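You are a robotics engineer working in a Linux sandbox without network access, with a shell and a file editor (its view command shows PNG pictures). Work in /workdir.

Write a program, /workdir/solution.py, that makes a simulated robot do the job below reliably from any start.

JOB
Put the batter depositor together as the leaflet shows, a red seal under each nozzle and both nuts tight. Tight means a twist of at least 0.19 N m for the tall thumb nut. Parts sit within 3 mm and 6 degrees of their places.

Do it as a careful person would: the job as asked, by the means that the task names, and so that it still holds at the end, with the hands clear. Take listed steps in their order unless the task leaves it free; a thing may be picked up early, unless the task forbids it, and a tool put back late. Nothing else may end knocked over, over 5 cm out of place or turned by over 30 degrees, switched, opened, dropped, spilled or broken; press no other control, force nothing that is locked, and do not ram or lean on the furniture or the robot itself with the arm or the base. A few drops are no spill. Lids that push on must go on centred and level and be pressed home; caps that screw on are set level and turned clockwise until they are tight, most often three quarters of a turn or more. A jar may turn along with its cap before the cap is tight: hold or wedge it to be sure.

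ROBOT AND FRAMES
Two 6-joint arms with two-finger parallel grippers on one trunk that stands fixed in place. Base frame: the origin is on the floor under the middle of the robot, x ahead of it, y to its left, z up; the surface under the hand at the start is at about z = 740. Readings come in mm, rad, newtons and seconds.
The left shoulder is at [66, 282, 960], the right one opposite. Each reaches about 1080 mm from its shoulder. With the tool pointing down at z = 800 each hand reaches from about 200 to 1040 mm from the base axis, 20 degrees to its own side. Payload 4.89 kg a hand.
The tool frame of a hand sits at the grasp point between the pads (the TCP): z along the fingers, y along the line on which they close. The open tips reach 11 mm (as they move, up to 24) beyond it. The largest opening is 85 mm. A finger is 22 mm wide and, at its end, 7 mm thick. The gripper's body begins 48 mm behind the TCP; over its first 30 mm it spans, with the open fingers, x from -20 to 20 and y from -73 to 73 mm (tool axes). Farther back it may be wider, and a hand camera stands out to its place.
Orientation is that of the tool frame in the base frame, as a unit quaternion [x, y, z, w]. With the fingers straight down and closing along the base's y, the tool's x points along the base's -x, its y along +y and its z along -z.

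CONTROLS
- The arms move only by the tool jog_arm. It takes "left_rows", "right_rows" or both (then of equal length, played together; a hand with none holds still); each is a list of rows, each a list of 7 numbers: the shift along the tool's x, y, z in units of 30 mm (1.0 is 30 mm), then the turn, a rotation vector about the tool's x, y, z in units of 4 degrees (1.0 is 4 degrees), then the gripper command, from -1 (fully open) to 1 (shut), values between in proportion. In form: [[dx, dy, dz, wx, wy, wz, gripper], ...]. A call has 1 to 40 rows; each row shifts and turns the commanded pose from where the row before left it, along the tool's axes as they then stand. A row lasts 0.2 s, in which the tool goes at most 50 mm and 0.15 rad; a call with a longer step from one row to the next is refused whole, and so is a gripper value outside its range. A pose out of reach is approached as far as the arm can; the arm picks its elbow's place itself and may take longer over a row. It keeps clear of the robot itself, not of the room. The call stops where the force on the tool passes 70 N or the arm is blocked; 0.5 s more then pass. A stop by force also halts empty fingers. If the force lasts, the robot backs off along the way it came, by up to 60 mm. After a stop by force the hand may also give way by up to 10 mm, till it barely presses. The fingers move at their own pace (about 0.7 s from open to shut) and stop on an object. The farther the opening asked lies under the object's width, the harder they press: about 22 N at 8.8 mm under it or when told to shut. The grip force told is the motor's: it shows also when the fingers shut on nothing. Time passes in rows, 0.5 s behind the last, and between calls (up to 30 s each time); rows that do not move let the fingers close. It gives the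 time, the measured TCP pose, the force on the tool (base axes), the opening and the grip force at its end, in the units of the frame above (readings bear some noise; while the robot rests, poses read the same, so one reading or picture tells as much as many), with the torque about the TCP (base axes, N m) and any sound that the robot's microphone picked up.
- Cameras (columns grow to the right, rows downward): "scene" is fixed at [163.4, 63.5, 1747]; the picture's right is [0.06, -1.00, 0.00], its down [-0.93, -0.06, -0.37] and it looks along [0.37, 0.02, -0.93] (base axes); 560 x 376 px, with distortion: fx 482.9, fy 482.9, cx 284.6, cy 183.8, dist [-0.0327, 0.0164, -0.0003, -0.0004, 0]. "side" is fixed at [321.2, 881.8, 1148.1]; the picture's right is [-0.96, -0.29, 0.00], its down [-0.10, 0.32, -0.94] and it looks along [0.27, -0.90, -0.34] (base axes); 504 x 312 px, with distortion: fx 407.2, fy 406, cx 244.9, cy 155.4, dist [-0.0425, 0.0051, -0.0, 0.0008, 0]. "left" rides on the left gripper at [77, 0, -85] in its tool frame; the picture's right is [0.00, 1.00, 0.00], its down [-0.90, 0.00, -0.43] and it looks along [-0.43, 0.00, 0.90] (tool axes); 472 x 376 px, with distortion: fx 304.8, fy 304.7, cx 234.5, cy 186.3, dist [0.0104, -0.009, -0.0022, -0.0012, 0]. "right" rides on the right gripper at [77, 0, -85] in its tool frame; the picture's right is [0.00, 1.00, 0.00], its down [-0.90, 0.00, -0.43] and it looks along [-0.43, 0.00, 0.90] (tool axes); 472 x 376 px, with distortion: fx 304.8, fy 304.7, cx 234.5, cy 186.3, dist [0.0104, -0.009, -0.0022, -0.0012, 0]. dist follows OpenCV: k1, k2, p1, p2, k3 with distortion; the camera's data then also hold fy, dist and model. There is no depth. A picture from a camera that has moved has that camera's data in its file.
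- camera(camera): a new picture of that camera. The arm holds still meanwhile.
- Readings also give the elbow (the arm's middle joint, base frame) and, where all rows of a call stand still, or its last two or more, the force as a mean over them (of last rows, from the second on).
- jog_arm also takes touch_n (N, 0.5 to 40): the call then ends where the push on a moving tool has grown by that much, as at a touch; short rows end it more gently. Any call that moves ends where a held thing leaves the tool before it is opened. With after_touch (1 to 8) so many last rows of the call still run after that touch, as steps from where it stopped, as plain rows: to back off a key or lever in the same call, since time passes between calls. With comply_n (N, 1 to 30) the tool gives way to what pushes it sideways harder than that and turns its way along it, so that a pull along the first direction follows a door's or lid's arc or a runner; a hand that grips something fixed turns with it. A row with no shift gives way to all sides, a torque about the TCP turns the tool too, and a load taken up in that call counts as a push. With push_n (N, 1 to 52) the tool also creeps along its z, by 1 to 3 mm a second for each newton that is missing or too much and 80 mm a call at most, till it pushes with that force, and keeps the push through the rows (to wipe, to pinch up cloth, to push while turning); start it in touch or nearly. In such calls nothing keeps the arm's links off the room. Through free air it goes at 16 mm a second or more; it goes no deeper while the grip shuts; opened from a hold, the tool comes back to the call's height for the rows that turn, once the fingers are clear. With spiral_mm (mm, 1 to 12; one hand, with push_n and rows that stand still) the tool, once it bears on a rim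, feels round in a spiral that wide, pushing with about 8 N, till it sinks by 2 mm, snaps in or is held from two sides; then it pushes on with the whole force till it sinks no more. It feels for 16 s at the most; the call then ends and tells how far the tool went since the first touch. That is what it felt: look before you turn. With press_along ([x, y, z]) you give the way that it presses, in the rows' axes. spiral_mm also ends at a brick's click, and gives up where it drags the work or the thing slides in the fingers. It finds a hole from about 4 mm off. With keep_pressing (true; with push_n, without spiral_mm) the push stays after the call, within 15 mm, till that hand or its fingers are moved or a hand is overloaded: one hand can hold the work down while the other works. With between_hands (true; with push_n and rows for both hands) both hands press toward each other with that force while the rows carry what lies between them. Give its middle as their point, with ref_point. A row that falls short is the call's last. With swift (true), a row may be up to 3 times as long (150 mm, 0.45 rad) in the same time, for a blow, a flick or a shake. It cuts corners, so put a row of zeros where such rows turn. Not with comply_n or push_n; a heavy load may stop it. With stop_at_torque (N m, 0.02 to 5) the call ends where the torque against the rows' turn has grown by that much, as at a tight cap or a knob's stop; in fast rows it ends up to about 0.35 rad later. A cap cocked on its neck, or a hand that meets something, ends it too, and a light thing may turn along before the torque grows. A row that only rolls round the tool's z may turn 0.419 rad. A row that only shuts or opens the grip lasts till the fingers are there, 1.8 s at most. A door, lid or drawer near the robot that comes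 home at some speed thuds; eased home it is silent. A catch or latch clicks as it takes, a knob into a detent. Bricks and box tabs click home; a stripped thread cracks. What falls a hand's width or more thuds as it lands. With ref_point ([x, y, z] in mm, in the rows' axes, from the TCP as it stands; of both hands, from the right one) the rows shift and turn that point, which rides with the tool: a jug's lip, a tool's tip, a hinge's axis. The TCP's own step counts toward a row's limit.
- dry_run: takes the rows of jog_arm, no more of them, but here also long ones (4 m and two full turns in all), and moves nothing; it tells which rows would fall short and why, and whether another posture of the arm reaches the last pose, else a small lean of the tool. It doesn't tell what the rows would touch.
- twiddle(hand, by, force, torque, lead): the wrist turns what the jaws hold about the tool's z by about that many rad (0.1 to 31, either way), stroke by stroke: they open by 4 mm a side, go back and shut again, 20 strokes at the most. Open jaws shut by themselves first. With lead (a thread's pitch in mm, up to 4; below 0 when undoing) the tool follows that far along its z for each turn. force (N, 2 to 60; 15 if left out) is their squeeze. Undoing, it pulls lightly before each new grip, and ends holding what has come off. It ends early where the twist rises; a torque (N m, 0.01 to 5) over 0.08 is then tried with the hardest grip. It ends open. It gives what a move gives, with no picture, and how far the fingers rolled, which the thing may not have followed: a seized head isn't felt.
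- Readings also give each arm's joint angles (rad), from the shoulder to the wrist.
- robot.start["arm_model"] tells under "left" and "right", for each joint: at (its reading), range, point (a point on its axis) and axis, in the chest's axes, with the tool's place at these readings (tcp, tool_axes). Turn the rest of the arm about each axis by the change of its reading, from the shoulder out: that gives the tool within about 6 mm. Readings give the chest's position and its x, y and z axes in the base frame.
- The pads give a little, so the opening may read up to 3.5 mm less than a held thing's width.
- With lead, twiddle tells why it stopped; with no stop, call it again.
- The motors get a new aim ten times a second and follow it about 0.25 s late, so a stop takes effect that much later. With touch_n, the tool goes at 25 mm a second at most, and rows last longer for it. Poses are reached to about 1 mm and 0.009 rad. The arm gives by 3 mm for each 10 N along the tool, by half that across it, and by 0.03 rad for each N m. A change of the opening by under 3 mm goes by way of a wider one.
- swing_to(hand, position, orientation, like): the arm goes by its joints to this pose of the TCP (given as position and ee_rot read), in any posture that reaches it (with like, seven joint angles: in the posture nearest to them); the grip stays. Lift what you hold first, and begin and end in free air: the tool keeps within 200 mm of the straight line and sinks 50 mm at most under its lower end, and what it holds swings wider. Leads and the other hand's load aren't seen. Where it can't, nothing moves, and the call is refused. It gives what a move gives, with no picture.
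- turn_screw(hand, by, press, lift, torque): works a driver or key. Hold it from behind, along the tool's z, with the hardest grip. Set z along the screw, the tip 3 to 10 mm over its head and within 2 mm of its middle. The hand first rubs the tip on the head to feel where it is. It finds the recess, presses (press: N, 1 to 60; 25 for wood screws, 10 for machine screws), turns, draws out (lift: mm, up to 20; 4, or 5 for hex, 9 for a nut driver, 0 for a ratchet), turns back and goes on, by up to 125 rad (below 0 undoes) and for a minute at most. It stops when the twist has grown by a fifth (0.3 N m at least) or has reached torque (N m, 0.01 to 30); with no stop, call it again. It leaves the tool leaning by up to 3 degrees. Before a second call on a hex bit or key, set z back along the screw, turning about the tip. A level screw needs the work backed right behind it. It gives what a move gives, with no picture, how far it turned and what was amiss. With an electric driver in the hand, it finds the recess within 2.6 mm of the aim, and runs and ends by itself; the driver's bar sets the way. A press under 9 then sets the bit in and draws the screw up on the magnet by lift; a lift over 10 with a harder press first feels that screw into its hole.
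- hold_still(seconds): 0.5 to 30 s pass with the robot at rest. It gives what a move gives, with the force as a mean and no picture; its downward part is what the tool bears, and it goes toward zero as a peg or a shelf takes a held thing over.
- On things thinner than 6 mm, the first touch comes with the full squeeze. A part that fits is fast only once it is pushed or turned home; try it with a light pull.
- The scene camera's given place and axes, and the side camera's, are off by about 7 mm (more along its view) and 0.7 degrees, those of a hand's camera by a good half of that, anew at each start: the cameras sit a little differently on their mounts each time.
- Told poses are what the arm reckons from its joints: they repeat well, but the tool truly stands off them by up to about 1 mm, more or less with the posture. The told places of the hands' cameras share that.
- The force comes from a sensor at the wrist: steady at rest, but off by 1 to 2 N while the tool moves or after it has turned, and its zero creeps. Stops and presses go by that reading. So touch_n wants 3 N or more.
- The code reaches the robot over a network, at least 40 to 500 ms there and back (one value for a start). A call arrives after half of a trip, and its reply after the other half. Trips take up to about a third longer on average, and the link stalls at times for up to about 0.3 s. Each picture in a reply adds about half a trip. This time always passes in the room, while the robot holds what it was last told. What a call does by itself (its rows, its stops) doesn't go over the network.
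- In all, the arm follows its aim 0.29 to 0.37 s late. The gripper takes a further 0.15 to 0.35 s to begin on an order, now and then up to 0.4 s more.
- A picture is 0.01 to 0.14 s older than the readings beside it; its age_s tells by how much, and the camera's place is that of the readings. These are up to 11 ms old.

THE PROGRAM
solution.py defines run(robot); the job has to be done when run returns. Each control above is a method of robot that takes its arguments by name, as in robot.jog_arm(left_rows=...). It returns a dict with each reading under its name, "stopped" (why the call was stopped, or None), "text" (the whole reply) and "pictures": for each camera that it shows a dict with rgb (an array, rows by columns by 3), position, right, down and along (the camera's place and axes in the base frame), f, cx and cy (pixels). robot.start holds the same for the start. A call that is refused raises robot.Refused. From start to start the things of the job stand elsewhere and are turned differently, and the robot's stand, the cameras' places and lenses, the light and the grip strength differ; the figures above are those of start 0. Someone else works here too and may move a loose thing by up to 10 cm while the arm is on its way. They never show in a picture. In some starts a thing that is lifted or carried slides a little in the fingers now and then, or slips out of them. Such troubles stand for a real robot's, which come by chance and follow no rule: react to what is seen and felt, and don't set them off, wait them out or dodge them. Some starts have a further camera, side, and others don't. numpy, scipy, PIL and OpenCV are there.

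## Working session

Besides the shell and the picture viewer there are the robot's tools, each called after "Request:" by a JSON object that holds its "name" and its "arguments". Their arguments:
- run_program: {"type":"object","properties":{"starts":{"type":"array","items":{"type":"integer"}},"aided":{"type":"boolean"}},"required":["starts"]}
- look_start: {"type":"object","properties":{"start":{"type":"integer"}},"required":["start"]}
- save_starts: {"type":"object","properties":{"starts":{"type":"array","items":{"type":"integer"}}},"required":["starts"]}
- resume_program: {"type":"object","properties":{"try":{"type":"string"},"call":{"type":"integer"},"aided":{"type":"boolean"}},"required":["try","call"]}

Start 0 reads:
clock: 0.0
left_position: [534.5, 305.0, 1052.4]
left_ee_rot: [0.0, 1.0, 0.0, 0.0]
left_force: [0.0, 0.0, 0.0]
left_wrist_torque: [0.0, 0.0, 0.0]
left_width: 85.1
left_finger_force: 0.0
left_joint angles: [-0.04, -0.028, 0.0, 1.831, 1.803, 1.571, -0.04]
left_elbow: [48.1, 412.8, 1385.1]
right_position: [625.8, -194.9, 1079.5]
right_ee_rot: [0.0, 1.0, 0.0, 0.0]
right_force: [0.0, 0.0, 0.0]
right_wrist_torque: [0.0, 0.0, 0.0]
right_width: 85.1
right_finger_force: 0.1
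right_joint angles: [0.157, 0.25, 0.0, 1.449, 1.698, 1.571, 0.157]
right_elbow: [163.0, -397.0, 1372.1]
chest position: [0.0, 0.0, 960.1]
chest axes: [[1.0, 0.0, 0.0], [0.0, 1.0, 0.0], [0.0, 0.0, 1.0]]
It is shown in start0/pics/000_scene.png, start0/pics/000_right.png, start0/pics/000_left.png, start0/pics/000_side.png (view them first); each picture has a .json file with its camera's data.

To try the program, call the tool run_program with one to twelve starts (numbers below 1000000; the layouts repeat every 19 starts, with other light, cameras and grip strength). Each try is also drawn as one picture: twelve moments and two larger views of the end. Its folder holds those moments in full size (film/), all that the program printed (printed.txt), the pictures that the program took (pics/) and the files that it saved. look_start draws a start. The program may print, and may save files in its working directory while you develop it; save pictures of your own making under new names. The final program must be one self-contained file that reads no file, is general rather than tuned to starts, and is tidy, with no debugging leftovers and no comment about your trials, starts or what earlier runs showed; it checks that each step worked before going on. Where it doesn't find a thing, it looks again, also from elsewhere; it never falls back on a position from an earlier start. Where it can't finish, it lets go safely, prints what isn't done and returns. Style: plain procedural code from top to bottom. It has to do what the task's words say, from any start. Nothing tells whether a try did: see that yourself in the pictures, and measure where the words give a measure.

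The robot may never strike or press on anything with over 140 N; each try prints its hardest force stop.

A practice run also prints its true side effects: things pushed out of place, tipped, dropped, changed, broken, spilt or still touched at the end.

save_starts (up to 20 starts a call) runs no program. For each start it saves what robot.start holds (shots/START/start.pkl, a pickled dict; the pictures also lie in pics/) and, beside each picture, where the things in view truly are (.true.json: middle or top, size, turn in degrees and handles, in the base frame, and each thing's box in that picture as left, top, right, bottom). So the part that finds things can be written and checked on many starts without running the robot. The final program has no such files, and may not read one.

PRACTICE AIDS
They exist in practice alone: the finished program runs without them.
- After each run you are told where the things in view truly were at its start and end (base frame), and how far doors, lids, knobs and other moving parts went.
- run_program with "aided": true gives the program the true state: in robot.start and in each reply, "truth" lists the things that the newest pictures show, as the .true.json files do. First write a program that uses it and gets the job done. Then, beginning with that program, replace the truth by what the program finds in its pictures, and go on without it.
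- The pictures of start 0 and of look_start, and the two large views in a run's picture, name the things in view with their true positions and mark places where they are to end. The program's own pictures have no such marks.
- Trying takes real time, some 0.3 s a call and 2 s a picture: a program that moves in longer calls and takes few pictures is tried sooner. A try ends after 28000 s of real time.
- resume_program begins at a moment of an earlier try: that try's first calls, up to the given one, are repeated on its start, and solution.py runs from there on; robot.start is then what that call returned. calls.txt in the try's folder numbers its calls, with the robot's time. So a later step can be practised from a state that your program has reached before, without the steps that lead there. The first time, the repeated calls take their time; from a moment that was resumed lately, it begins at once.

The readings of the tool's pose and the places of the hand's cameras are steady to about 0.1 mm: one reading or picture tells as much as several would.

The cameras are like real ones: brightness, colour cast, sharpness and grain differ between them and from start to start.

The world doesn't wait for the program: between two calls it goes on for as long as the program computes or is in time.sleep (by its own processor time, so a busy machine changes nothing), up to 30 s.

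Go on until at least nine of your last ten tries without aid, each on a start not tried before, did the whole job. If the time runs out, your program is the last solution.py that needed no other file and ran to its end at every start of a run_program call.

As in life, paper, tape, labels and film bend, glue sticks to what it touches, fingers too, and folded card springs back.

```bash
cd /workdir; ls -laR . | head -60; cat start0/pics/*.json; nproc; free -g; python3 -c "import cv2,scipy,numpy,sys;print(cv2.__version__,scipy.__version__,numpy.__version__,sys.version)"
```

```text
.:
total 16
drwxr-xr-x  4 agent agent 4096 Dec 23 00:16 .
drwxr-xr-x 22 root  root  4096 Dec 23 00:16 ..
drwxr-xr-x  2 agent agent 4096 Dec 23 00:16 pics
drwxr-xr-x  3 agent agent 4096 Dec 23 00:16 start0

./pics:
total 8
drwxr-xr-x 2 agent agent 4096 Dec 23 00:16 .
drwxr-xr-x 4 agent agent 4096 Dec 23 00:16 ..

./start0:
total 12
drwxr-xr-x 3 agent agent 4096 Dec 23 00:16 .
drwxr-xr-x 4 agent agent 4096 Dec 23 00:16 ..
drwxr-xr-x 2 agent agent 4096 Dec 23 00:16 pics

./start0/pics:
total 1068
drwxr-xr-x 2 agent agent   4096 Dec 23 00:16 .
drwxr-xr-x 3 agent agent   4096 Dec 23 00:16 ..
-rw-r--r-- 1 agent agent    273 Jan  1  1970 000_left.json
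-rw-r--r-- 1 agent agent 237850 Jan  1  1970 000_left.png
-rw-r--r-- 1 agent agent    270 Jan  1  1970 000_right.json
-rw-r--r-- 1 agent agent 275686 Jan  1  1970 000_right.png
-rw-r--r-- 1 agent agent    274 Jan  1  1970 000_scene.json
-rw-r--r-- 1 agent agent 314266 Jan  1  1970 000_scene.png
-rw-r--r-- 1 agent agent    273 Jan  1  1970 000_side.json
-rw-r--r-- 1 agent agent 232929 Jan  1  1970 000_side.png
{"position": [457.6, 305.6, 1137.0], "right": [-0.0005, 1.0, 0.0012], "down": [0.9023, -0.0001, 0.4312], "along": [0.4312, 0.0013, -0.9023], "f": 304.8, "cx": 234.5, "cy": 186.3, "fy": 304.7, "dist": [0.0104, -0.009, -0.0022, -0.0012, 0], "model": "radial", "age_s": 0.027}{"position": [549.0, -194.4, 1164.3], "right": [-0.0007, 1.0, 0.001], "down": [0.9024, 0.0003, 0.431], "along": [0.431, 0.0012, -0.9024], "f": 304.8, "cx": 234.5, "cy": 186.3, "fy": 304.7, "dist": [0.0104, -0.009, -0.0022, -0.0012, 0], "model": "radial", "age_s": 0.054}{"position": [163.4, 63.5, 1747.0], "right": [0.0626, -0.998, 0.0], "down": [-0.9274, -0.0582, -0.3696], "along": [0.3689, 0.0231, -0.9292], "f": 482.9, "cx": 284.6, "cy": 183.8, "fy": 482.9, "dist": [-0.0327, 0.0164, -0.0003, -0.0004, 0], "model": "radial", "age_s": 0.033}{"position": [321.2, 881.8, 1148.1], "right": [-0.9584, -0.2853, 0.0], "down": [-0.0959, 0.3223, -0.9418], "along": [0.2687, -0.9026, -0.3362], "f": 407.2, "cx": 244.9, "cy": 155.4, "fy": 406.0, "dist": [-0.0425, 0.0051, -0.0, 0.0008, 0], "model": "radial", "age_s": 0.053}2
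               total        used        free      shared  buff/cache   available
Mem:               3           0           3           0           0           3
Swap:              0           0           0
4.12.0 1.16.1 2.3.5 3.13.15 (main, Aug  5 2026, 12:25:43) [GCC 15.3.0]
```

View /workdir/start0/pics/000_scene.png

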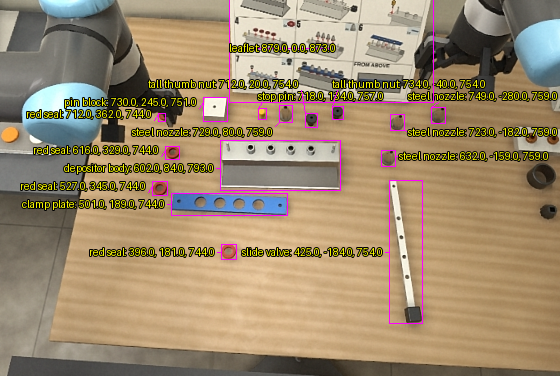

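View /workdir/start0/pics/000_right.png

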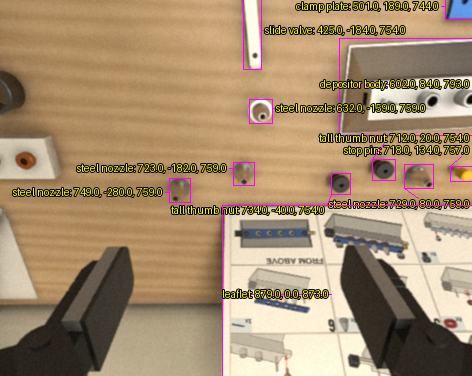

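View /workdir/start0/pics/000_left.png

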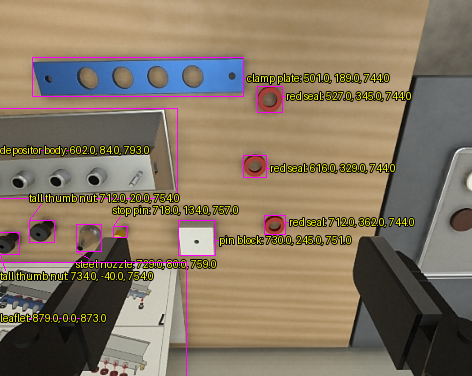

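View /workdir/start0/pics/000_side.png

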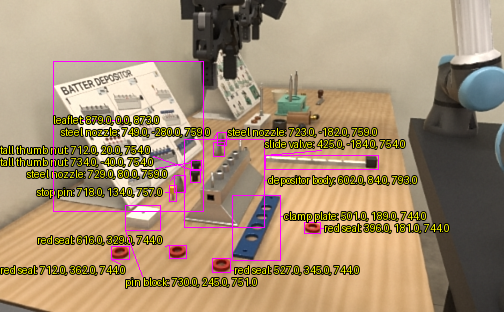

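Request:
{"name": "save_starts", "arguments": {"starts": [0,1,2,3,4,5,6,7,8,9,10,11,12,13,14,15,16,17,18]}}

```text
shots/0: start.pkl, pics/000_scene.true.json, pics/000_right.true.json, pics/000_left.true.json, pics/000_side.true.json
shots/1: start.pkl, pics/000_scene.true.json, pics/000_right.true.json, pics/000_left.true.json, pics/000_side.true.json
shots/2: start.pkl, pics/000_scene.true.json, pics/000_right.true.json, pics/000_left.true.json, pics/000_side.true.json
shots/3: start.pkl, pics/000_scene.true.json, pics/000_right.true.json, pics/000_left.true.json, pics/000_side.true.json
shots/4: start.pkl, pics/000_scene.true.json, pics/000_right.true.json, pics/000_left.true.json, pics/000_side.true.json
shots/5: start.pkl, pics/000_scene.true.json, pics/000_right.true.json, pics/000_left.true.json, pics/000_side.true.json
shots/6: start.pkl, pics/000_scene.true.json, pics/000_right.true.json, pics/000_left.true.json, pics/000_side.true.json
shots/7: start.pkl, pics/000_scene.true.json, pics/000_right.true.json, pics/000_left.true.json, pics/000_side.true.json
shots/8: start.pkl, pics/000_scene.true.json, pics/000_right.true.json, pics/000_left.true.json, pics/000_side.true.json
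shots/9: start.pkl, pics/000_scene.true.json, pics/000_right.true.json, pics/000_left.true.json, pics/000_side.true.json
shots/10: start.pkl, pics/000_scene.true.json, pics/000_right.true.json, pics/000_left.true.json, pics/000_side.true.json
shots/11: start.pkl, pics/000_scene.true.json, pics/000_right.true.json, pics/000_left.true.json, pics/000_side.true.json
shots/12: start.pkl, pics/000_scene.true.json, pics/000_right.true.json, pics/000_left.true.json, pics/000_side.true.json
shots/13: start.pkl, pics/000_scene.true.json, pics/000_right.true.json, pics/000_left.true.json, pics/000_side.true.json
shots/14: start.pkl, pics/000_scene.true.json, pics/000_right.true.json, pics/000_left.true.json, pics/000_side.true.json
shots/15: start.pkl, pics/000_scene.true.json, pics/000_right.true.json, pics/000_left.true.json, pics/000_side.true.json
shots/16: start.pkl, pics/000_scene.true.json, pics/000_right.true.json, pics/000_left.true.json, pics/000_side.true.json
shots/17: start.pkl, pics/000_scene.true.json, pics/000_right.true.json, pics/000_left.true.json, pics/000_side.true.json
shots/18: start.pkl, pics/000_scene.true.json, pics/000_right.true.json, pics/000_left.true.json, pics/000_side.true.json
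```

Request:
{"name": "look_start", "arguments": {"start": 1}}

```text
clock: 0.0
left_position: [618.9, 284.0, 1015.6]
left_ee_rot: [0.0, 1.0, -0.001, 0.001]
left_force: [0.0, 0.0, 0.0]
left_wrist_torque: [0.0, 0.0, 0.0]
left_width: 85.1
left_finger_force: 0.1
left_joint angles: [0.003, 0.202, 0.0, 1.677, 1.881, 1.569, 0.003]
left_elbow: [144.8, 413.0, 1375.9]
right_position: [644.0, -233.2, 1045.5]
right_ee_rot: [0.0, 1.0, 0.0, 0.001]
right_force: [0.0, 0.0, 0.0]
right_wrist_torque: [0.0, 0.0, 0.0]
right_width: 85.1
right_finger_force: 0.0
right_joint angles: [0.089, 0.272, 0.0, 1.508, 1.782, 1.571, 0.089]
right_elbow: [173.1, -402.9, 1368.9]
chest position: [0.0, 0.1, 960.0]
chest axes: [[1.0, 0.0, 0.0], [0.0, 1.0, 0.0], [0.0, 0.0, 1.0]]
pictures: runs/002_start1/pics/000_scene.png, runs/002_start1/pics/000_right.png, runs/002_start1/pics/000_left.png, runs/002_start1/pics/000_side.png
```

```bash
cd /workdir; cat shots/0/pics/000_scene.true.json; echo; python3 -c "
import pickle
s=pickle.load(open('shots/0/start.pkl','rb'))
for k,v in s.items():
    if k!='pictures': print(k,':',v)
for k,v in s['pictures'].items():
    print(k,{a:(b if a!='rgb' else b.shape) for a,b in v.items()})
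"; ls shots/0/pics
```

```text
{"time_s": 0.0, "things": [{"name": "depositor body", "centre": [602.0, 84.0, 793.0], "size": [264.0, 116.0, 106.0], "yaw": -88.0, "tilt": 0, "foot_top_z": [740.0, 846.0], "box": [220, 140, 340, 190]}, {"name": "slide valve", "centre": [425.0, -184.0, 754.0], "size": [306.0, 26.0, 28.0], "yaw": -173.0, "tilt": 0, "foot_top_z": [740.0, 768.0], "box": [389, 180, 422, 323]}, {"name": "stop pin", "centre": [718.0, 134.0, 757.0], "size": [16.0, 16.0, 35.0], "yaw": -59.0, "tilt": 0, "foot_top_z": [740.0, 775.0], "box": [258, 108, 266, 119]}, {"name": "red seal", "centre": [527.0, 345.0, 744.0], "size": [30.0, 30.0, 8.0], "yaw": 88.0, "tilt": 0, "foot_top_z": [740.0, 748.0], "box": [152, 181, 167, 195]}, {"name": "steel nozzle", "centre": [729.0, 80.0, 759.0], "size": [32.0, 32.0, 38.0], "yaw": -15.0, "tilt": 0, "foot_top_z": [740.0, 778.0], "box": [279, 105, 292, 122]}, {"name": "red seal", "centre": [396.0, 181.0, 744.0], "size": [30.0, 30.0, 8.0], "yaw": 67.0, "tilt": 0, "foot_top_z": [740.0, 748.0], "box": [221, 244, 236, 259]}, {"name": "steel nozzle", "centre": [632.0, -159.0, 759.0], "size": [32.0, 32.0, 38.0], "yaw": -46.0, "tilt": 0, "foot_top_z": [740.0, 778.0], "box": [381, 150, 395, 166]}, {"name": "red seal", "centre": [616.0, 329.0, 744.0], "size": [30.0, 30.0, 8.0], "yaw": -127.0, "tilt": 0, "foot_top_z": [740.0, 748.0], "box": [165, 146, 179, 159]}, {"name": "steel nozzle", "centre": [723.0, -182.0, 759.0], "size": [32.0, 32.0, 38.0], "yaw": -170.0, "tilt": 0, "foot_top_z": [740.0, 778.0], "box": [390, 114, 404, 130]}, {"name": "red seal", "centre": [712.0, 362.0, 744.0], "size": [30.0, 30.0, 8.0], "yaw": 131.0, "tilt": 0, "foot_top_z": [740.0, 748.0], "box": [158, 113, 165, 121]}, {"name": "steel nozzle", "centre": [749.0, -280.0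, 759.0], "size": [32.0, 32.0, 38.0], "yaw": -36.0, "tilt": 0, "foot_top_z": [740.0, 778.0], "box": [431, 107, 445, 123]}, {"name": "clamp plate", "centre": [501.0, 189.0, 744.0], "size": [248.0, 38.0, 8.0], "yaw": -89.0, "tilt": 0, "foot_top_z": [740.0, 748.0], "box": [171, 193, 287, 215]}, {"name": "tall thumb nut", "centre": [734.0, -40.0, 754.0], "size": [26.0, 26.0, 28.0], "yaw": 89.0, "tilt": 0, "foot_top_z": [740.0, 768.0], "box": [332, 106, 343, 119]}, {"name": "tall thumb nut", "centre": [712.0, 20.0, 754.0], "size": [26.0, 26.0, 28.0], "yaw": 71.0, "tilt": 0, "foot_top_z": [740.0, 768.0], "box": [305, 113, 317, 127]}, {"name": "pin block", "centre": [730.0, 245.0, 751.0], "size": [50.0, 50.0, 22.0], "yaw": -90.0, "tilt": 0, "foot_top_z": [740.0, 762.0], "box": [203, 97, 227, 121]}, {"name": "leaflet", "centre": [879.0, 0.0, 873.0], "size": [420.0, 193.0, 265.0], "yaw": -90.0, "tilt": 0, "foot_top_z": [740.0, 1005.0], "box": [229, -11, 433, 102]}]}
stopped : None
text : clock: 0.0
left_position: [534.5, 305.0, 1052.4]
left_ee_rot: [0.0, 1.0, 0.0, 0.0]
left_force: [0.0, 0.0, 0.0]
left_wrist_torque: [0.0, 0.0, 0.0]
left_width: 85.1
left_finger_force: 0.0
left_joint angles: [-0.04, -0.028, 0.0, 1.831, 1.803, 1.571, -0.04]
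left_elbow: [48.1, 412.8, 1385.1]
right_position: [625.8, -194.9, 1079.5]
right_ee_rot: [0.0, 1.0, 0.0, 0.0]
right_force: [0.0, 0.0, 0.0]
right_wrist_torque: [0.0, 0.0, 0.0]
right_width: 85.1
right_finger_force: 0.1
right_joint angles: [0.157, 0.25, 0.0, 1.449, 1.698, 1.571, 0.157]
right_elbow: [163.0, -397.0, 1372.1]
chest position: [0.0, 0.0, 960.1]
chest axes: [[1.0, 0.0, 0.0], [0.0, 1.0, 0.0], [0.0, 0.0, 1.0]]
clock : 0.0
left_position : [534.5, 305.0, 1052.4]
left_ee_rot : [0.0, 1.0, 0.0, 0.0]
left_force : [0.0, 0.0, 0.0]
left_wrist_torque : [0.0, 0.0, 0.0]
left_width : 85.1
left_finger_force : 0.0
left_joint angles : [-0.04, -0.028, 0.0, 1.831, 1.803, 1.571, -0.04]
left_elbow : [48.1, 412.8, 1385.1]
right_position : [625.8, -194.9, 1079.5]
right_ee_rot : [0.0, 1.0, 0.0, 0.0]
right_force : [0.0, 0.0, 0.0]
right_wrist_torque : [0.0, 0.0, 0.0]
right_width : 85.1
right_finger_force : 0.1
right_joint angles : [0.157, 0.25, 0.0, 1.449, 1.698, 1.571, 0.157]
right_elbow : [163.0, -397.0, 1372.1]
chest position : [0.0, 0.0, 960.1]
chest axes : [[1.0, 0.0, 0.0], [0.0, 1.0, 0.0], [0.0, 0.0, 1.0]]
arm_model : {'left': {'at': [-0.03979, -0.0281, 0.0, 1.83137, 1.80327, 1.57132, -0.04032], 'range': [[-2.96706, 2.96706], [-1.65806, 1.95477], [0.0, 0.0], [0.03491, 2.86234], [-1.15192, 4.76475], [-2.96706, 2.96706], [-3.05433, 3.05433]], 'point': [[60.0, 420.0, 0.0], [65.5, 282.1, 0.0], [65.5, 282.1, 0.0], [48.3, 412.5, 424.8], [429.5, 427.7, 334.5], [434.6, 300.8, 334.5], [534.5, 304.9, 234.5]], 'axis': [[0.0, 0.0, -1.0], [-0.0398, 0.9992, 0.0], [0.0, 0.0, 0.0], [-0.0398, 0.9992, 0.0], [0.0398, -0.9992, 0.0], [0.9992, 0.0398, 0.0], [0.0, -0.0005, 1.0]], 'slides': [False, False, False, False, False, False, False], 'tcp': [534.5, 304.9, 92.5], 'tool_axes': [[-1.0, 0.0004, 0.0], [0.0004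, 1.0, 0.0005], [0.0, 0.0005, -1.0]]}, 'right': {'at': [0.15691, 0.25028, 0.0, 1.44862, 1.6989, 1.57062, 0.15708], 'range': [[-2.96706, 2.96706], [-1.65806, 1.95477], [0.0, 0.0], [0.03491, 2.86234], [-1.15192, 4.76475], [-2.96706, 2.96706], [-3.05433, 3.05433]], 'point': [[60.0, -420.0, 0.0], [38.4, -283.7, 0.0], [38.4, -283.7, 0.0], [162.9, -396.6, 411.7], [546.9, -335.9, 361.6], [527.1, -210.4, 361.6], [625.8, -194.8, 261.6]], 'axis': [[0.0, 0.0, 1.0], [-0.1563, 0.9877, 0.0], [0.0, 0.0, 0.0], [-0.1563, 0.9877, 0.0], [0.1563, -0.9877, 0.0], [-0.9877, -0.1563, 0.0002], [-0.0002, 0.0001, -1.0]], 'slides': [False, False, False, False, False, False, False], 'tcp': [625.8, -194.8, 119.6], 'tool_axes': [[-1.0, 0.0001, 0.0002], [0.0001, 1.0, 0.0001], [-0.0002, 0.0001, -1.0]]}}
scene {'position': array([ 163.4,   63.5, 1747. ]), 'right': array([ 0.0626, -0.998 ,  0.    ]), 'down': array([-0.9274, -0.0582, -0.3696]), 'along': array([ 0.3689,  0.0231, -0.9292]), 'f': 482.9, 'cx': 284.6, 'cy': 183.8, 'fy': 482.9, 'dist': array([-0.0327,  0.0164, -0.0003, -0.0004,  0.    ]), 'model': 'radial', 'age_s': 0.033, 'rgb': (376, 560, 3)}
right {'position': array([ 549. , -194.4, 1164.3]), 'right': array([-7.e-04,  1.e+00,  1.e-03]), 'down': array([9.024e-01, 3.000e-04, 4.310e-01]), 'along': array([ 0.431 ,  0.0012, -0.9024]), 'f': 304.8, 'cx': 234.5, 'cy': 186.3, 'fy': 304.7, 'dist': array([ 0.0104, -0.009 , -0.0022, -0.0012,  0.    ]), 'model': 'radial', 'age_s': 0.054, 'rgb': (376, 472, 3)}
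left {'position': array([ 457.6,  305.6, 1137. ]), 'right': array([-5.0e-04,  1.0e+00,  1.2e-03]), 'down': array([ 9.023e-01, -1.000e-04,  4.312e-01]), 'along': array([ 0.4312,  0.0013, -0.9023]), 'f': 304.8, 'cx': 234.5, 'cy': 186.3, 'fy': 304.7, 'dist': array([ 0.0104, -0.009 , -0.0022, -0.0012,  0.    ]), 'model': 'radial', 'age_s': 0.027, 'rgb': (376, 472, 3)}
side {'position': array([ 321.2,  881.8, 1148.1]), 'right': array([-0.9584, -0.2853,  0.    ]), 'down': array([-0.0959,  0.3223, -0.9418]), 'along': array([ 0.2687, -0.9026, -0.3362]), 'f': 407.2, 'cx': 244.9, 'cy': 155.4, 'fy': 406.0, 'dist': array([-0.0425,  0.0051, -0.    ,  0.0008,  0.    ]), 'model': 'radial', 'age_s': 0.053, 'rgb': (312, 504, 3)}
000_left.json
000_left.png
000_left.true.json
000_right.json
000_right.png
000_right.true.json
000_scene.json
000_scene.png
000_scene.true.json
000_side.json
000_side.png
000_side.true.json
```

View /workdir/runs/002_start1/pics/000_scene.png

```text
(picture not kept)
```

```bash
cd /workdir; mkdir -p dev; cat > dev/mont.py <<'E'
import pickle,numpy as np,cv2,json,glob
S=[pickle.load(open(f'shots/{i}/start.pkl','rb')) for i in range(19)]
for k in range(0,19,6):
    ims=[]
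    for i in range(k,k+6):
        im=np.zeros((376,560,3),np.uint8)
        if i<19:
            a=S[i]['pictures']['scene']['rgb']; im[:a.shape[0],:a.shape[1]]=a[:376,:560]
            cv2.putText(im,str(i),(5,20),0,0.7,(255,255,0),2)
        ims.append(im)
    m=np.vstack([np.hstack(ims[:3]),np.hstack(ims[3:])])
    cv2.imwrite(f'dev/m{k//6}.png',m[...,::-1])
for i in range(19):
    T={}
    for f in glob.glob(f'shots/{i}/pics/*.true.json'):
        for t in json.load(open(f))['things']:
            T[(t['name'],tuple(t['centre']))]=t
    print(i,list(S[i]['pictures']),S[i]['pictures']['scene']['position'],S[i]['pictures']['scene']['rgb'].shape,S[i]['pictures']['left']['f'],S[i]['left_position'],S[i]['right_position'],S[i]['chest position'])
    by={}
    for (n,c),t in sorted(T.items()):
        by.setdefault(n,[]).append(f"({c[0]:.0f},{c[1]:.0f}"+(f",{c[2]:.0f},y{t['yaw']:.0f})" if n in('depositor body','slide valve','clamp plate','pin block','leaflet','stop pin') else ')')+(f"T{t['tilt']}" if t['tilt'] else ''))
    print('   ','; '.join(n.split()[-1]+' '+''.join(v) for n,v in by.items()))
E
python3 dev/mont.py
```

```text
0 ['scene', 'right', 'left', 'side'] [ 163.4   63.5 1747. ] (376, 560, 3) 304.8 [534.5, 305.0, 1052.4] [625.8, -194.9, 1079.5] [0.0, 0.0, 960.1]
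    plate (501,189,744,y-89); body (602,84,793,y-88); leaflet (879,0,873,y-90); block (730,245,751,y-90); seal (396,181)(527,345)(616,329)(712,362); valve (425,-184,754,y-173); nozzle (632,-159)(723,-182)(729,80)(749,-280); pin (718,134,757,y-59); nut (712,20)(734,-40)
1 ['scene', 'right', 'left', 'side'] [ 157.2 -104.3 1790.2] (376, 560, 3) 304.8 [618.9, 284.0, 1015.6] [644.0, -233.2, 1045.5] [0.0, 0.1, 960.0]
    bush (695,-485); plate (373,99,744,y-172); body (607,24,793,y93); block (730,245,751,y-90); seal (496,254)(623,256)(709,51)(818,299); valve (495,-136,754,y-90); nozzle (404,-197)(444,-121)(632,-329)(643,-193); pin (732,-76,757,y151); nut (649,-283)(701,-14)
2 ['scene', 'right', 'left', 'side'] [ 814.5   -7.2 1849.5] (376, 560, 3) 304.8 [677.7, 283.8, 1072.2] [541.1, -146.4, 1038.0] [-0.0, 0.1, 960.0]
    plate (451,149,744,y-25); body (780,61,793,y-81); block (830,245,751,y-90); seal (638,26)(685,254)(756,245)(878,328); valve (789,-293,754,y-114); nozzle (524,-127)(637,-325)(638,-216)(650,138); pin (749,320,757,y83); nut (543,-227)(623,-143)
3 ['scene', 'right', 'left', 'side'] [ 828.6 -129.  1817.8] (376, 560, 3) 304.8 [539.2, 152.9, 1052.7] [557.6, -240.1, 1031.4] [0.1, 0.0, 960.1]
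    plate (469,152,744,y-16); body (665,0,793,y-90); cone (575,-560); block (780,195,751,y-90); seal (550,46)(777,105)(779,-1)(833,285); valve (460,-284,754,y-39); nozzle (486,-29)(656,-222)(775,-213)(966,-302); pin (688,208,757,y161); nut (855,-275)(876,-329)
4 ['scene', 'right', 'left', 'side'] [ 299.9  -97.7 1776.1] (376, 560, 3) 304.8 [583.4, 155.1, 1003.4] [576.5, -290.0, 1034.2] [0.1, -0.0, 960.0]
    plate (374,90,744,y-65); body (621,-33,793,y-94); leaflet (874,-97,873,y-89); block (730,145,751,y-90); seal (512,166)(597,196)(707,281)(722,88); valve (393,-172,754,y33); nozzle (461,-374)(580,-233)(640,-213)(711,-433); pin (858,182,757,y48); nut (495,-314)(678,-269)
5 ['scene', 'right', 'left', 'side'] [ 804.4  -77.5 1847.1] (376, 560, 3) 304.8 [609.2, 276.9, 1094.0] [565.0, -274.8, 1047.3] [-0.0, -0.0, 960.1]
    plate (530,71,744,y-130); body (750,-26,793,y-92); cone (675,-560); block (880,195,751,y-90); seal (709,348)(755,162)(787,231)(866,341); valve (593,-229,754,y-172); nozzle (867,-47)(874,49)(937,-386)(993,-307); pin (826,274,757,y75); nut (631,-300)(797,-193)
6 ['scene', 'right', 'left', 'side'] [ 470.8 -132.2 1756.3] (376, 560, 3) 304.8 [530.4, 182.1, 1054.6] [552.5, -249.7, 1011.6] [0.0, 0.0, 960.1]
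    plate (505,-55,744,y79); body (715,50,793,y-90); cone (625,-510); ring (705,-500); seal (588,225)(670,287)(764,230)(822,161); valve (614,-157,754,y94); nozzle (751,-226)(816,11)(832,-151)(881,-208); pin (564,178,757,y18); nut (731,-335)(766,-143)
7 ['scene', 'right', 'left', 'side'] [ 281.7  -62.2 1774.8] (376, 560, 3) 304.8 [532.1, 179.3, 1064.2] [503.7, -245.9, 1083.0] [-0.2, -0.0, 959.9]
    plate (505,274,744,y93); body (615,65,793,y-91); cone (525,-510); block (730,245,751,y-90); seal (501,62)(725,20)(746,176)(829,326); valve (399,-79,754,y95); nozzle (656,-191)(683,-314)(742,-192)(766,-297); pin (714,77,757,y-123); nut (455,-180)(619,-105)
8 ['scene', 'right', 'left', 'side'] [ 294.8  -80.3 1754.8] (376, 560, 3) 304.8 [545.1, 131.0, 1032.5] [597.6, -374.9, 1089.5] [0.1, -0.1, 960.2]
    plate (457,55,744,y134); body (644,-98,793,y-91); ring (655,-650); block (780,95,751,y-90); seal (654,119)(750,14)(780,217)(861,168); valve (542,-304,754,y-92); nozzle (465,-373)(718,-498)(770,-234)(778,-60); pin (734,-153,757,y58); nut (605,-419)(615,-295)
9 ['scene', 'right', 'left', 'side'] [ 330.1  -22.5 1808.3] (376, 560, 3) 304.8 [549.4, 110.0, 1051.4] [601.4, -401.4, 1078.1] [0.1, 0.1, 960.1]
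    plate (635,173,744,y105); body (715,-100,793,y-90); cone (625,-660); block (830,95,751,y-90); seal (726,64)(734,131)(814,34)(846,187); valve (474,-370,754,y-46); nozzle (614,-43)(750,-442)(776,-273)(970,-436); pin (554,109,757,y-30); nut (724,-275)(836,-89)
10 ['scene', 'right', 'left', 'side'] [ 679.9  140.4 2176.1] (376, 560, 3) 304.8 [548.8, 114.2, 1095.2] [565.8, -458.1, 1062.4] [0.1, 0.1, 960.1]
    plate (546,213,744,y96); body (661,-94,793,y-89); cone (575,-660); ring (655,-650); seal (643,115)(690,174)(786,-72)(866,165); valve (397,-162,754,y95); nozzle (564,-264)(660,-451)(746,-267)(764,-322); pin (800,-129,757,y1); nut (736,-496)(789,-420)
11 ['scene', 'right', 'left', 'side'] [ 486.  -327.1 1805.7] (376, 560, 3) 304.8 [650.7, 157.6, 1003.4] [520.8, -313.4, 1042.5] [-0.1, 0.0, 960.0]
    plate (552,204,744,y-62); body (812,-54,793,y105); cone (675,-610); block (880,145,751,y-90); seal (630,42)(713,165)(757,245)(946,245); valve (630,-329,754,y92); nozzle (735,-352)(747,-261)(819,-306)(964,-374); pin (948,180,757,y41); nut (689,-238)(825,-391)
12 ['scene', 'right', 'left', 'side'] [ 460.1   67.6 1844.6] (376, 560, 3) 304.8 [573.7, 300.6, 1017.0] [586.0, -302.5, 1072.9] [-0.1, 0.1, 960.0]
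    plate (623,56,744,y68); body (782,-43,793,y-90); block (880,145,751,y-90); seal (545,232)(766,228)(895,210)(996,167); valve (664,-258,754,y-86); nozzle (459,-139)(730,-220)(867,-349)(884,-424); pin (890,48,757,y-167); nut (808,-248)(877,-129); disc (785,542)
13 ['scene', 'right', 'left', 'side'] [ 411.2  114.6 1850. ] (376, 560, 3) 304.8 [672.7, 362.0, 1060.3] [643.7, -231.1, 1064.7] [-0.0, -0.0, 960.0]
    plate (476,185,744,y-4); body (726,52,793,y-93); ring (705,-500); block (830,245,751,y-90); seal (526,82)(541,292)(832,106)(877,346); valve (611,-100,754,y-93); nozzle (434,-67)(684,-190)(769,-151)(904,-317); pin (578,105,757,y-17); nut (711,-116)(880,-258)
14 ['scene', 'right', 'left', 'side'] [ 418.1  118.2 1832.9] (376, 560, 3) 304.8 [681.4, 347.8, 1050.7] [571.5, -196.5, 1047.2] [0.0, 0.0, 960.0]
    plate (597,172,744,y-92); body (708,78,793,y-96); block (830,245,751,y-90); seal (530,243)(615,336)(703,304)(711,408); valve (491,-167,754,y39); nozzle (713,-184)(737,-387)(818,73)(871,-308); pin (814,339,757,y65); nut (552,-21)(775,-280); disc (735,642)
15 ['scene', 'right', 'left', 'side'] [ 232.4 -127.8 1820. ] (376, 560, 3) 304.8 [649.1, 136.1, 1028.8] [598.0, -406.1, 1075.0] [-0.2, -0.0, 960.2]
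    plate (434,21,744,y135); body (615,-150,793,y-90); block (730,45,751,y-90); seal (424,164)(506,-197)(690,160)(874,72); valve (544,-383,754,y173); nozzle (416,-263)(630,-513)(717,-179)(768,-498); pin (563,152,757,y75); nut (476,-252)(704,-461); disc (635,442)
16 ['scene', 'right', 'left', 'side'] [ 699.4 -181.4 1859.7] (376, 560, 3) 304.8 [557.1, 61.9, 1083.3] [482.8, -358.5, 1049.8] [-0.1, -0.1, 960.1]
    plate (443,80,744,y144); body (665,-150,793,y-90); block (780,45,751,y-90); seal (467,-53)(553,-49)(639,144)(776,-85); valve (532,-351,754,y92); nozzle (550,-103)(655,-419)(773,-446)(915,-494); pin (825,69,757,y-45); nut (682,-329)(749,-340)
17 ['scene', 'right', 'left', 'side'] [ 318.7   30.5 1856.9] (376, 560, 3) 304.8 [535.3, 324.1, 1013.1] [630.7, -158.8, 1058.9] [-0.1, 0.2, 959.9]
    bush (745,-435); plate (431,153,744,y-174); body (657,104,793,y-90); block (780,295,751,y-90); seal (454,282)(689,282)(718,430)(780,216); valve (479,-179,754,y-153); nozzle (501,52)(761,-13)(786,138)(891,-232); pin (630,393,757,y45); nut (732,-187)(743,-126)
18 ['scene', 'right', 'left', 'side'] [ 124.6  181.2 2088.2] (376, 560, 3) 304.8 [555.4, 211.4, 1061.7] [507.6, -237.8, 1083.3] [0.2, -0.0, 960.1]
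    plate (495,30,744,y-90); body (607,-64,793,y-93); block (730,95,751,y-90); seal (377,-16)(408,180)(410,52)(652,150); valve (428,-422,754,y37); nozzle (431,-134)(500,-183)(588,-234)(722,8); pin (728,-128,757,y141); nut (559,-290)(693,-351); disc (635,492)
```

View /workdir/dev/m0.png

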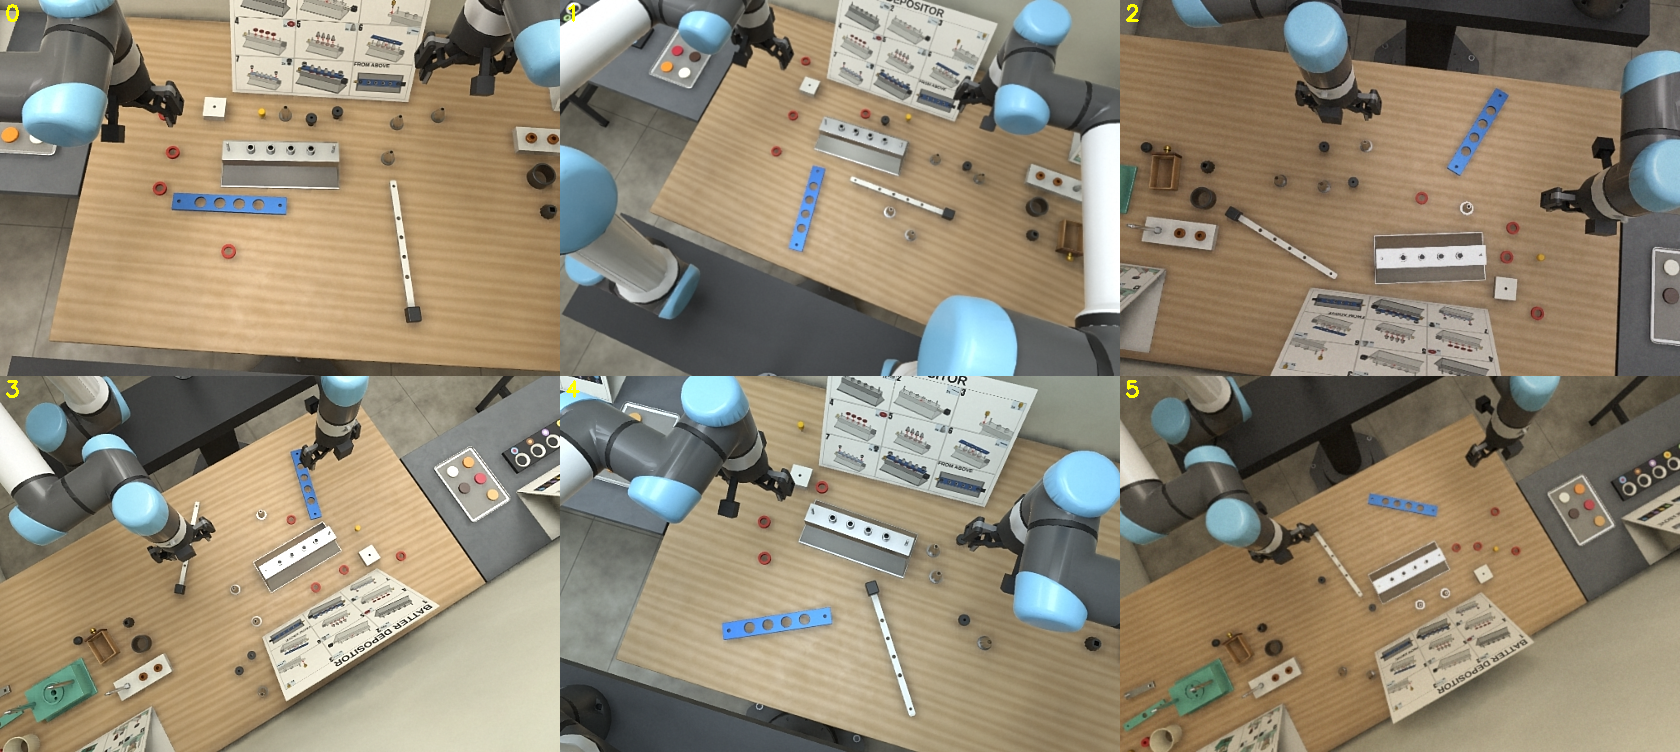

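View /workdir/dev/m1.png

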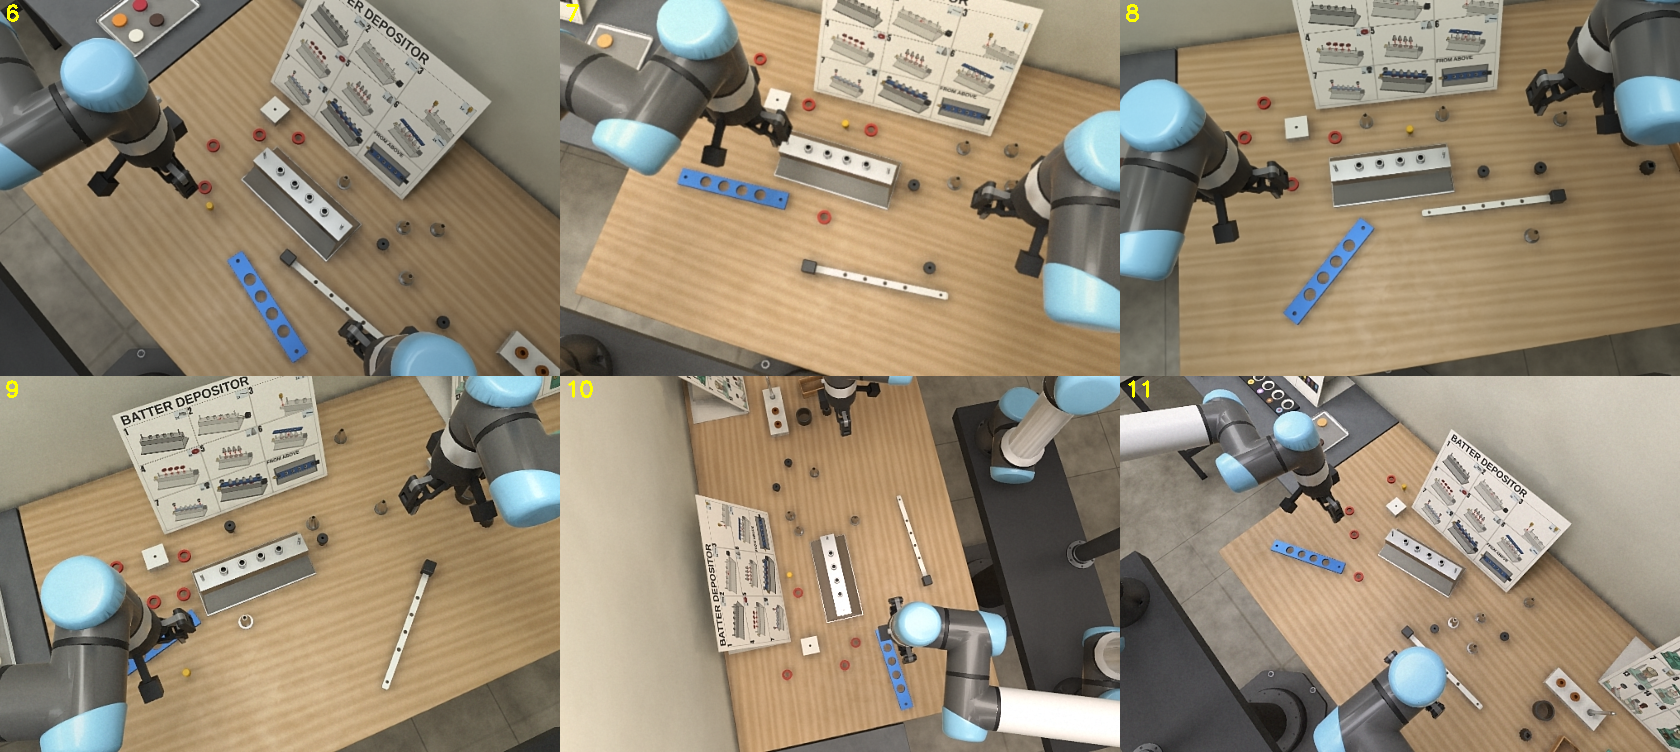

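View /workdir/dev/m2.png

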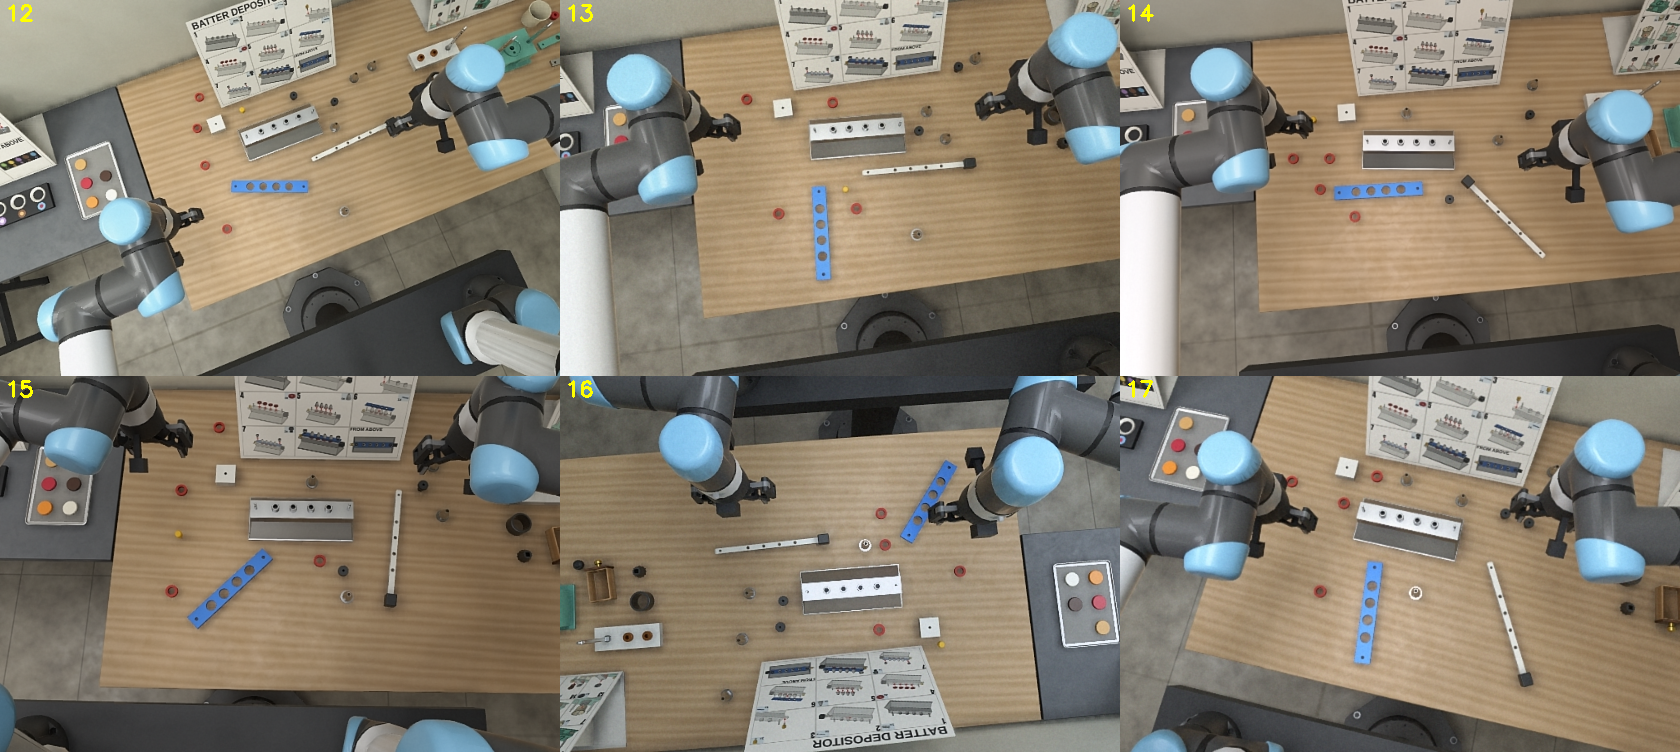

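```bash
cd /workdir; cat > dev/base.py <<'E'
import numpy as np, cv2, pickle
from scipy.spatial.transform import Rotation as Rot
S = {}
GRIP = {'left': -1.0, 'right': -1.0}
DOWN = np.diag([-1.0, 1.0, -1.0])
def note(r):
    S.update({k: v for k, v in r.items()})
    return r
def pose(h):
    return np.array(S[h + '_position'], float), Rot.from_quat(S[h + '_ee_rot']).as_matrix()
def ori(yaw, pitch=0.0, roll=0.0):
    return Rot.from_euler('ZYX', [yaw, -pitch, roll], degrees=True).as_matrix() @ DOWN
def rows_to(p0, R0, p1, R1, g, step=45.0, astep=0.14):
    rv = Rot.from_matrix(R0.T @ R1).as_rotvec()
    n = max(1, int(np.ceil(max(np.linalg.norm(p1 - p0) / step, np.linalg.norm(rv) / astep))))
    out = []
    R = R0
    for i in range(n):
        out.append([*(R.T @ (p1 - p0) / n / 30), *(np.degrees(rv) / n / 4), g])
        R = R @ Rot.from_rotvec(rv / n).as_matrix()
    return [[float(v) for v in r] for r in out]
def go(robot, h, p, R=None, g=None, step=45.0, **kw):
    p0, R0 = pose(h)
    if g is not None: GRIP[h] = g
    rows = rows_to(p0, R0, np.array(p, float), R0 if R is None else R, GRIP[h], step)
    for i in range(0, len(rows), 40):
        r = note(robot.jog_arm(**{h + '_rows': rows[i:i + 40]}, **kw))
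        if r['stopped']:
            print('STOP', r['stopped']); break
    p1, R1 = pose(h)
    print(h, 'go', np.round(p, 1), 'at', p1, 'rerr', np.round(np.degrees(Rot.from_matrix((R0 if R is None else R) @ R1.T).as_rotvec()), 2), 'F', S[h + '_force'], 'w', S[h + '_width'], 't', S['clock'])
    return r
CAM = np.array([77.0, 0, -85.0]); ALONG = np.array([-0.431, 0, 0.9023])
def aim(robot, h, target, R, d):
    return go(robot, h, np.array(target) - R @ (ALONG * d + CAM), R)
def snap(robot, cam, name):
    r = robot.camera(camera=cam)
    p = r['pictures'][cam]
    pickle.dump({'pic': p, 'S': {k: v for k, v in S.items() if k != 'pictures'}, 'truth': r.get('truth')}, open(name + '.pkl', 'wb'))
    cv2.imwrite(name + '.png', p['rgb'][..., ::-1])
    return r
E
cat dev/base.py - > solution.py <<'E'
def run(robot):
    note(robot.start)
    r = go(robot, 'right', [500, -450, 1080])
    print(r['text'], r.keys(), r['pictures'].keys())
    R = ori(0, 35)
    aim(robot, 'left', [860, 0, 873], R, 330)
    r = snap(robot, 'left', 'leaf_all')
    print(r['text'], r.keys())
    k = 0
    for z, x in ((935, 895), (860, 852), (800, 815)):
        for y in (130, 0, -130):
            aim(robot, 'left', [x + 10, y, z + 20], R if z > 810 else ori(0, 20), 175 if z > 810 else 190)
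            snap(robot, 'left', 'leaf_%d' % k); k += 1
E
```

```text
(no output)
```

Request:
{"name": "run_program", "arguments": {"starts": [0], "aided": true}}

```text
start 0: the program ran to its end; ended at 25 s after 21 calls; force stops 0; side effects: none; picture: runs/003_start0/film.png
truly, at the start (base frame, mm): depositor body middle [602.0, 84.0, 793.0], turned -88.0 degrees; slide valve middle [425.0, -184.0, 754.0], turned -173.0 degrees; stop pin middle [718.0, 134.0, 757.0], turned -59.0 degrees; red seal middle [527.0, 345.0, 744.0], turned 88.0 degrees; steel nozzle middle [729.0, 80.0, 759.0], turned -15.0 degrees; red seal middle [396.0, 181.0, 744.0], turned 67.0 degrees; steel nozzle middle [632.0, -159.0, 759.0], turned -46.0 degrees; red seal middle [616.0, 329.0, 744.0], turned -127.0 degrees; steel nozzle middle [723.0, -182.0, 759.0], turned -170.0 degrees; red seal middle [712.0, 362.0, 744.0], turned 131.0 degrees; steel nozzle middle [749.0, -280.0, 759.0], turned -36.0 degrees; clamp plate middle [501.0, 189.0, 744.0], turned -89.0 degrees; tall thumb nut middle [734.0, -40.0, 754.0], turned 89.0 degrees; tall thumb nut middle [712.0, 20.0, 754.0], turned 71.0 degrees; pin block middle [730.0, 245.0, 751.0], turned -90.0 degrees; leaflet middle [879.0, 0.0, 873.0], turned -90.0 degrees
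truly, at the end (base frame, mm): depositor body middle [602.0, 84.0, 793.0], turned -88.0 degrees; slide valve middle [425.0, -184.0, 754.0], turned -173.0 degrees; stop pin middle [718.0, 134.0, 757.0], turned -59.0 degrees; red seal middle [527.0, 345.0, 744.0], turned 88.0 degrees; steel nozzle middle [729.0, 80.0, 759.0], turned -15.0 degrees; red seal middle [396.0, 181.0, 744.0], turned 67.0 degrees; steel nozzle middle [632.0, -159.0, 759.0], turned -46.0 degrees; red seal middle [616.0, 329.0, 744.0], turned -127.0 degrees; steel nozzle middle [723.0, -182.0, 759.0], turned -170.0 degrees; red seal middle [712.0, 362.0, 744.0], turned 131.0 degrees; steel nozzle middle [749.0, -280.0, 759.0], turned -36.0 degrees; clamp plate middle [501.0, 189.0, 744.0], turned -89.0 degrees; tall thumb nut middle [734.0, -40.0, 754.0], turned 89.0 degrees; tall thumb nut middle [712.0, 20.0, 754.0], turned 71.0 degrees; leaflet middle [879.0, 0.0, 873.0], turned -90.0 degrees; grinding cone middle [525.0, -510.0, 751.0], turned -90.0 degrees
.11  0.  ] F [-0.3, 0.7, -0.1] w 85.1 t 2.2
clock: 2.2
left_position: [534.4, 305.0, 1052.5]
left_ee_rot: [0.0, 1.0, 0.0, 0.0]
left_force: [-0.2, -0.2, 0.5]
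left_wrist_torque: [0.03, 0.0, 0.0]
left_width: 85.1
left_finger_force: 0.1
left_joint angles: [-0.04, -0.028, 0.0, 1.831, 1.803, 1.571, -0.04]
left_elbow: [48.1, 412.8, 1385.1]
right_position: [499.0, -449.2, 1080.2]
right_ee_rot: [0.0, 1.0, 0.002, 0.001]
right_force: [-0.3, 0.7, -0.1]
right_wrist_torque: [-0.11, -0.02, 0.01]
right_width: 85.1
right_finger_force: 0.0
right_joint angles: [-0.377, -0.162, 0.0, 1.881, 1.719, 1.567, -0.377]
right_elbow: [-2.1, -387.9, 1379.0]
right joints allow a turn about the tool's z of: [3.316, -2.618]
chest position: [-0.1, 0.0, 960.1]
chest axes: [[1.0, -0.0001, 0.0001], [0.0001, 1.0, 0.0], [-0.0001, 0.0, 1.0]] dict_keys(['stopped', 'text', 'clock', 'left_position', 'left_ee_rot', 'left_force', 'left_wrist_torque', 'left_width', 'left_finger_force', 'left_joint angles', 'left_elbow', 'right_position', 'right_ee_rot', 'right_force', 'right_wrist_torque', 'right_width', 'right_finger_force', 'right_joint angles', 'right_elbow', "right joints allow a turn about the tool's z of", 'chest position', 'chest axes', 'truth', 'pictures']) dict_keys([])
left go [ 684.5    0.  1009.9] at [ 6.8430e+02 -5.0000e-01  1.0096e+03] rerr [ 0.07 -0.45 -0.22] F [-0.6, 0.7, -1.0] w 85.1 t 4.8
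taken dict_keys(['stopped', 'text', 'taken', 'truth', 'pictures'])
left go [ 864.5  130.  1015.6] at [ 865.5  130.3 1017.7] rerr [0.01 0.28 0.36] F [-0.9, 1.1, -1.1] w 85.1 t 7.2
left go [ 864.5    0.  1015.6] at [ 8.6420e+02 -5.0000e-01  1.0154e+03] rerr [ 0.03  0.28 -0.11] F [-1.1, 1.6, -1.1] w 85.1 t 9.3
left go [ 864.5 -130.  1015.6] at [ 864.3 -129.8 1016.1] rerr [-0.07  0.02 -0.14] F [-1.1, 0.1, -1.2] w 85.1 t 11.3
left go [821.5 130.  940.6] at [822.3 129.8 940. ] rerr [ 0.14  0.17 -0.07] F [-0.3, 0.4, -0.8] w 85.1 t 14.0
left go [821.5   0.  940.6] at [8.211e+02 2.000e-01 9.400e+02] rerr [-0.18 -0.34  0.18] F [-1.0, 0.8, -1.3] w 85.1 t 16.0
left go [ 821.5 -130.   940.6] at [ 821.1 -130.4  940.5] rerr [-0.25 -0.09  0.04] F [-0.9, 0.5, -1.1] w 85.1 t 18.0
left go [790.8 130.  899.6] at [791.2 130.1 899. ] rerr [0.23 0.15 0.04] F [-0.6, 0.4, -0.8] w 85.1 t 20.5
left go [790.8   0.  899.6] at [ 7.905e+02 -2.000e-01  8.992e+02] rerr [0.   0.15 0.  ] F [-0.4, 0.9, -0.7] w 85.1 t 22.7
left go [ 790.8 -130.   899.6] at [ 790.5 -129.8  899.4] rerr [-0.21 -0.19 -0.15] F [0.1, 0.4, -0.6] w 85.1 t 24.6
```

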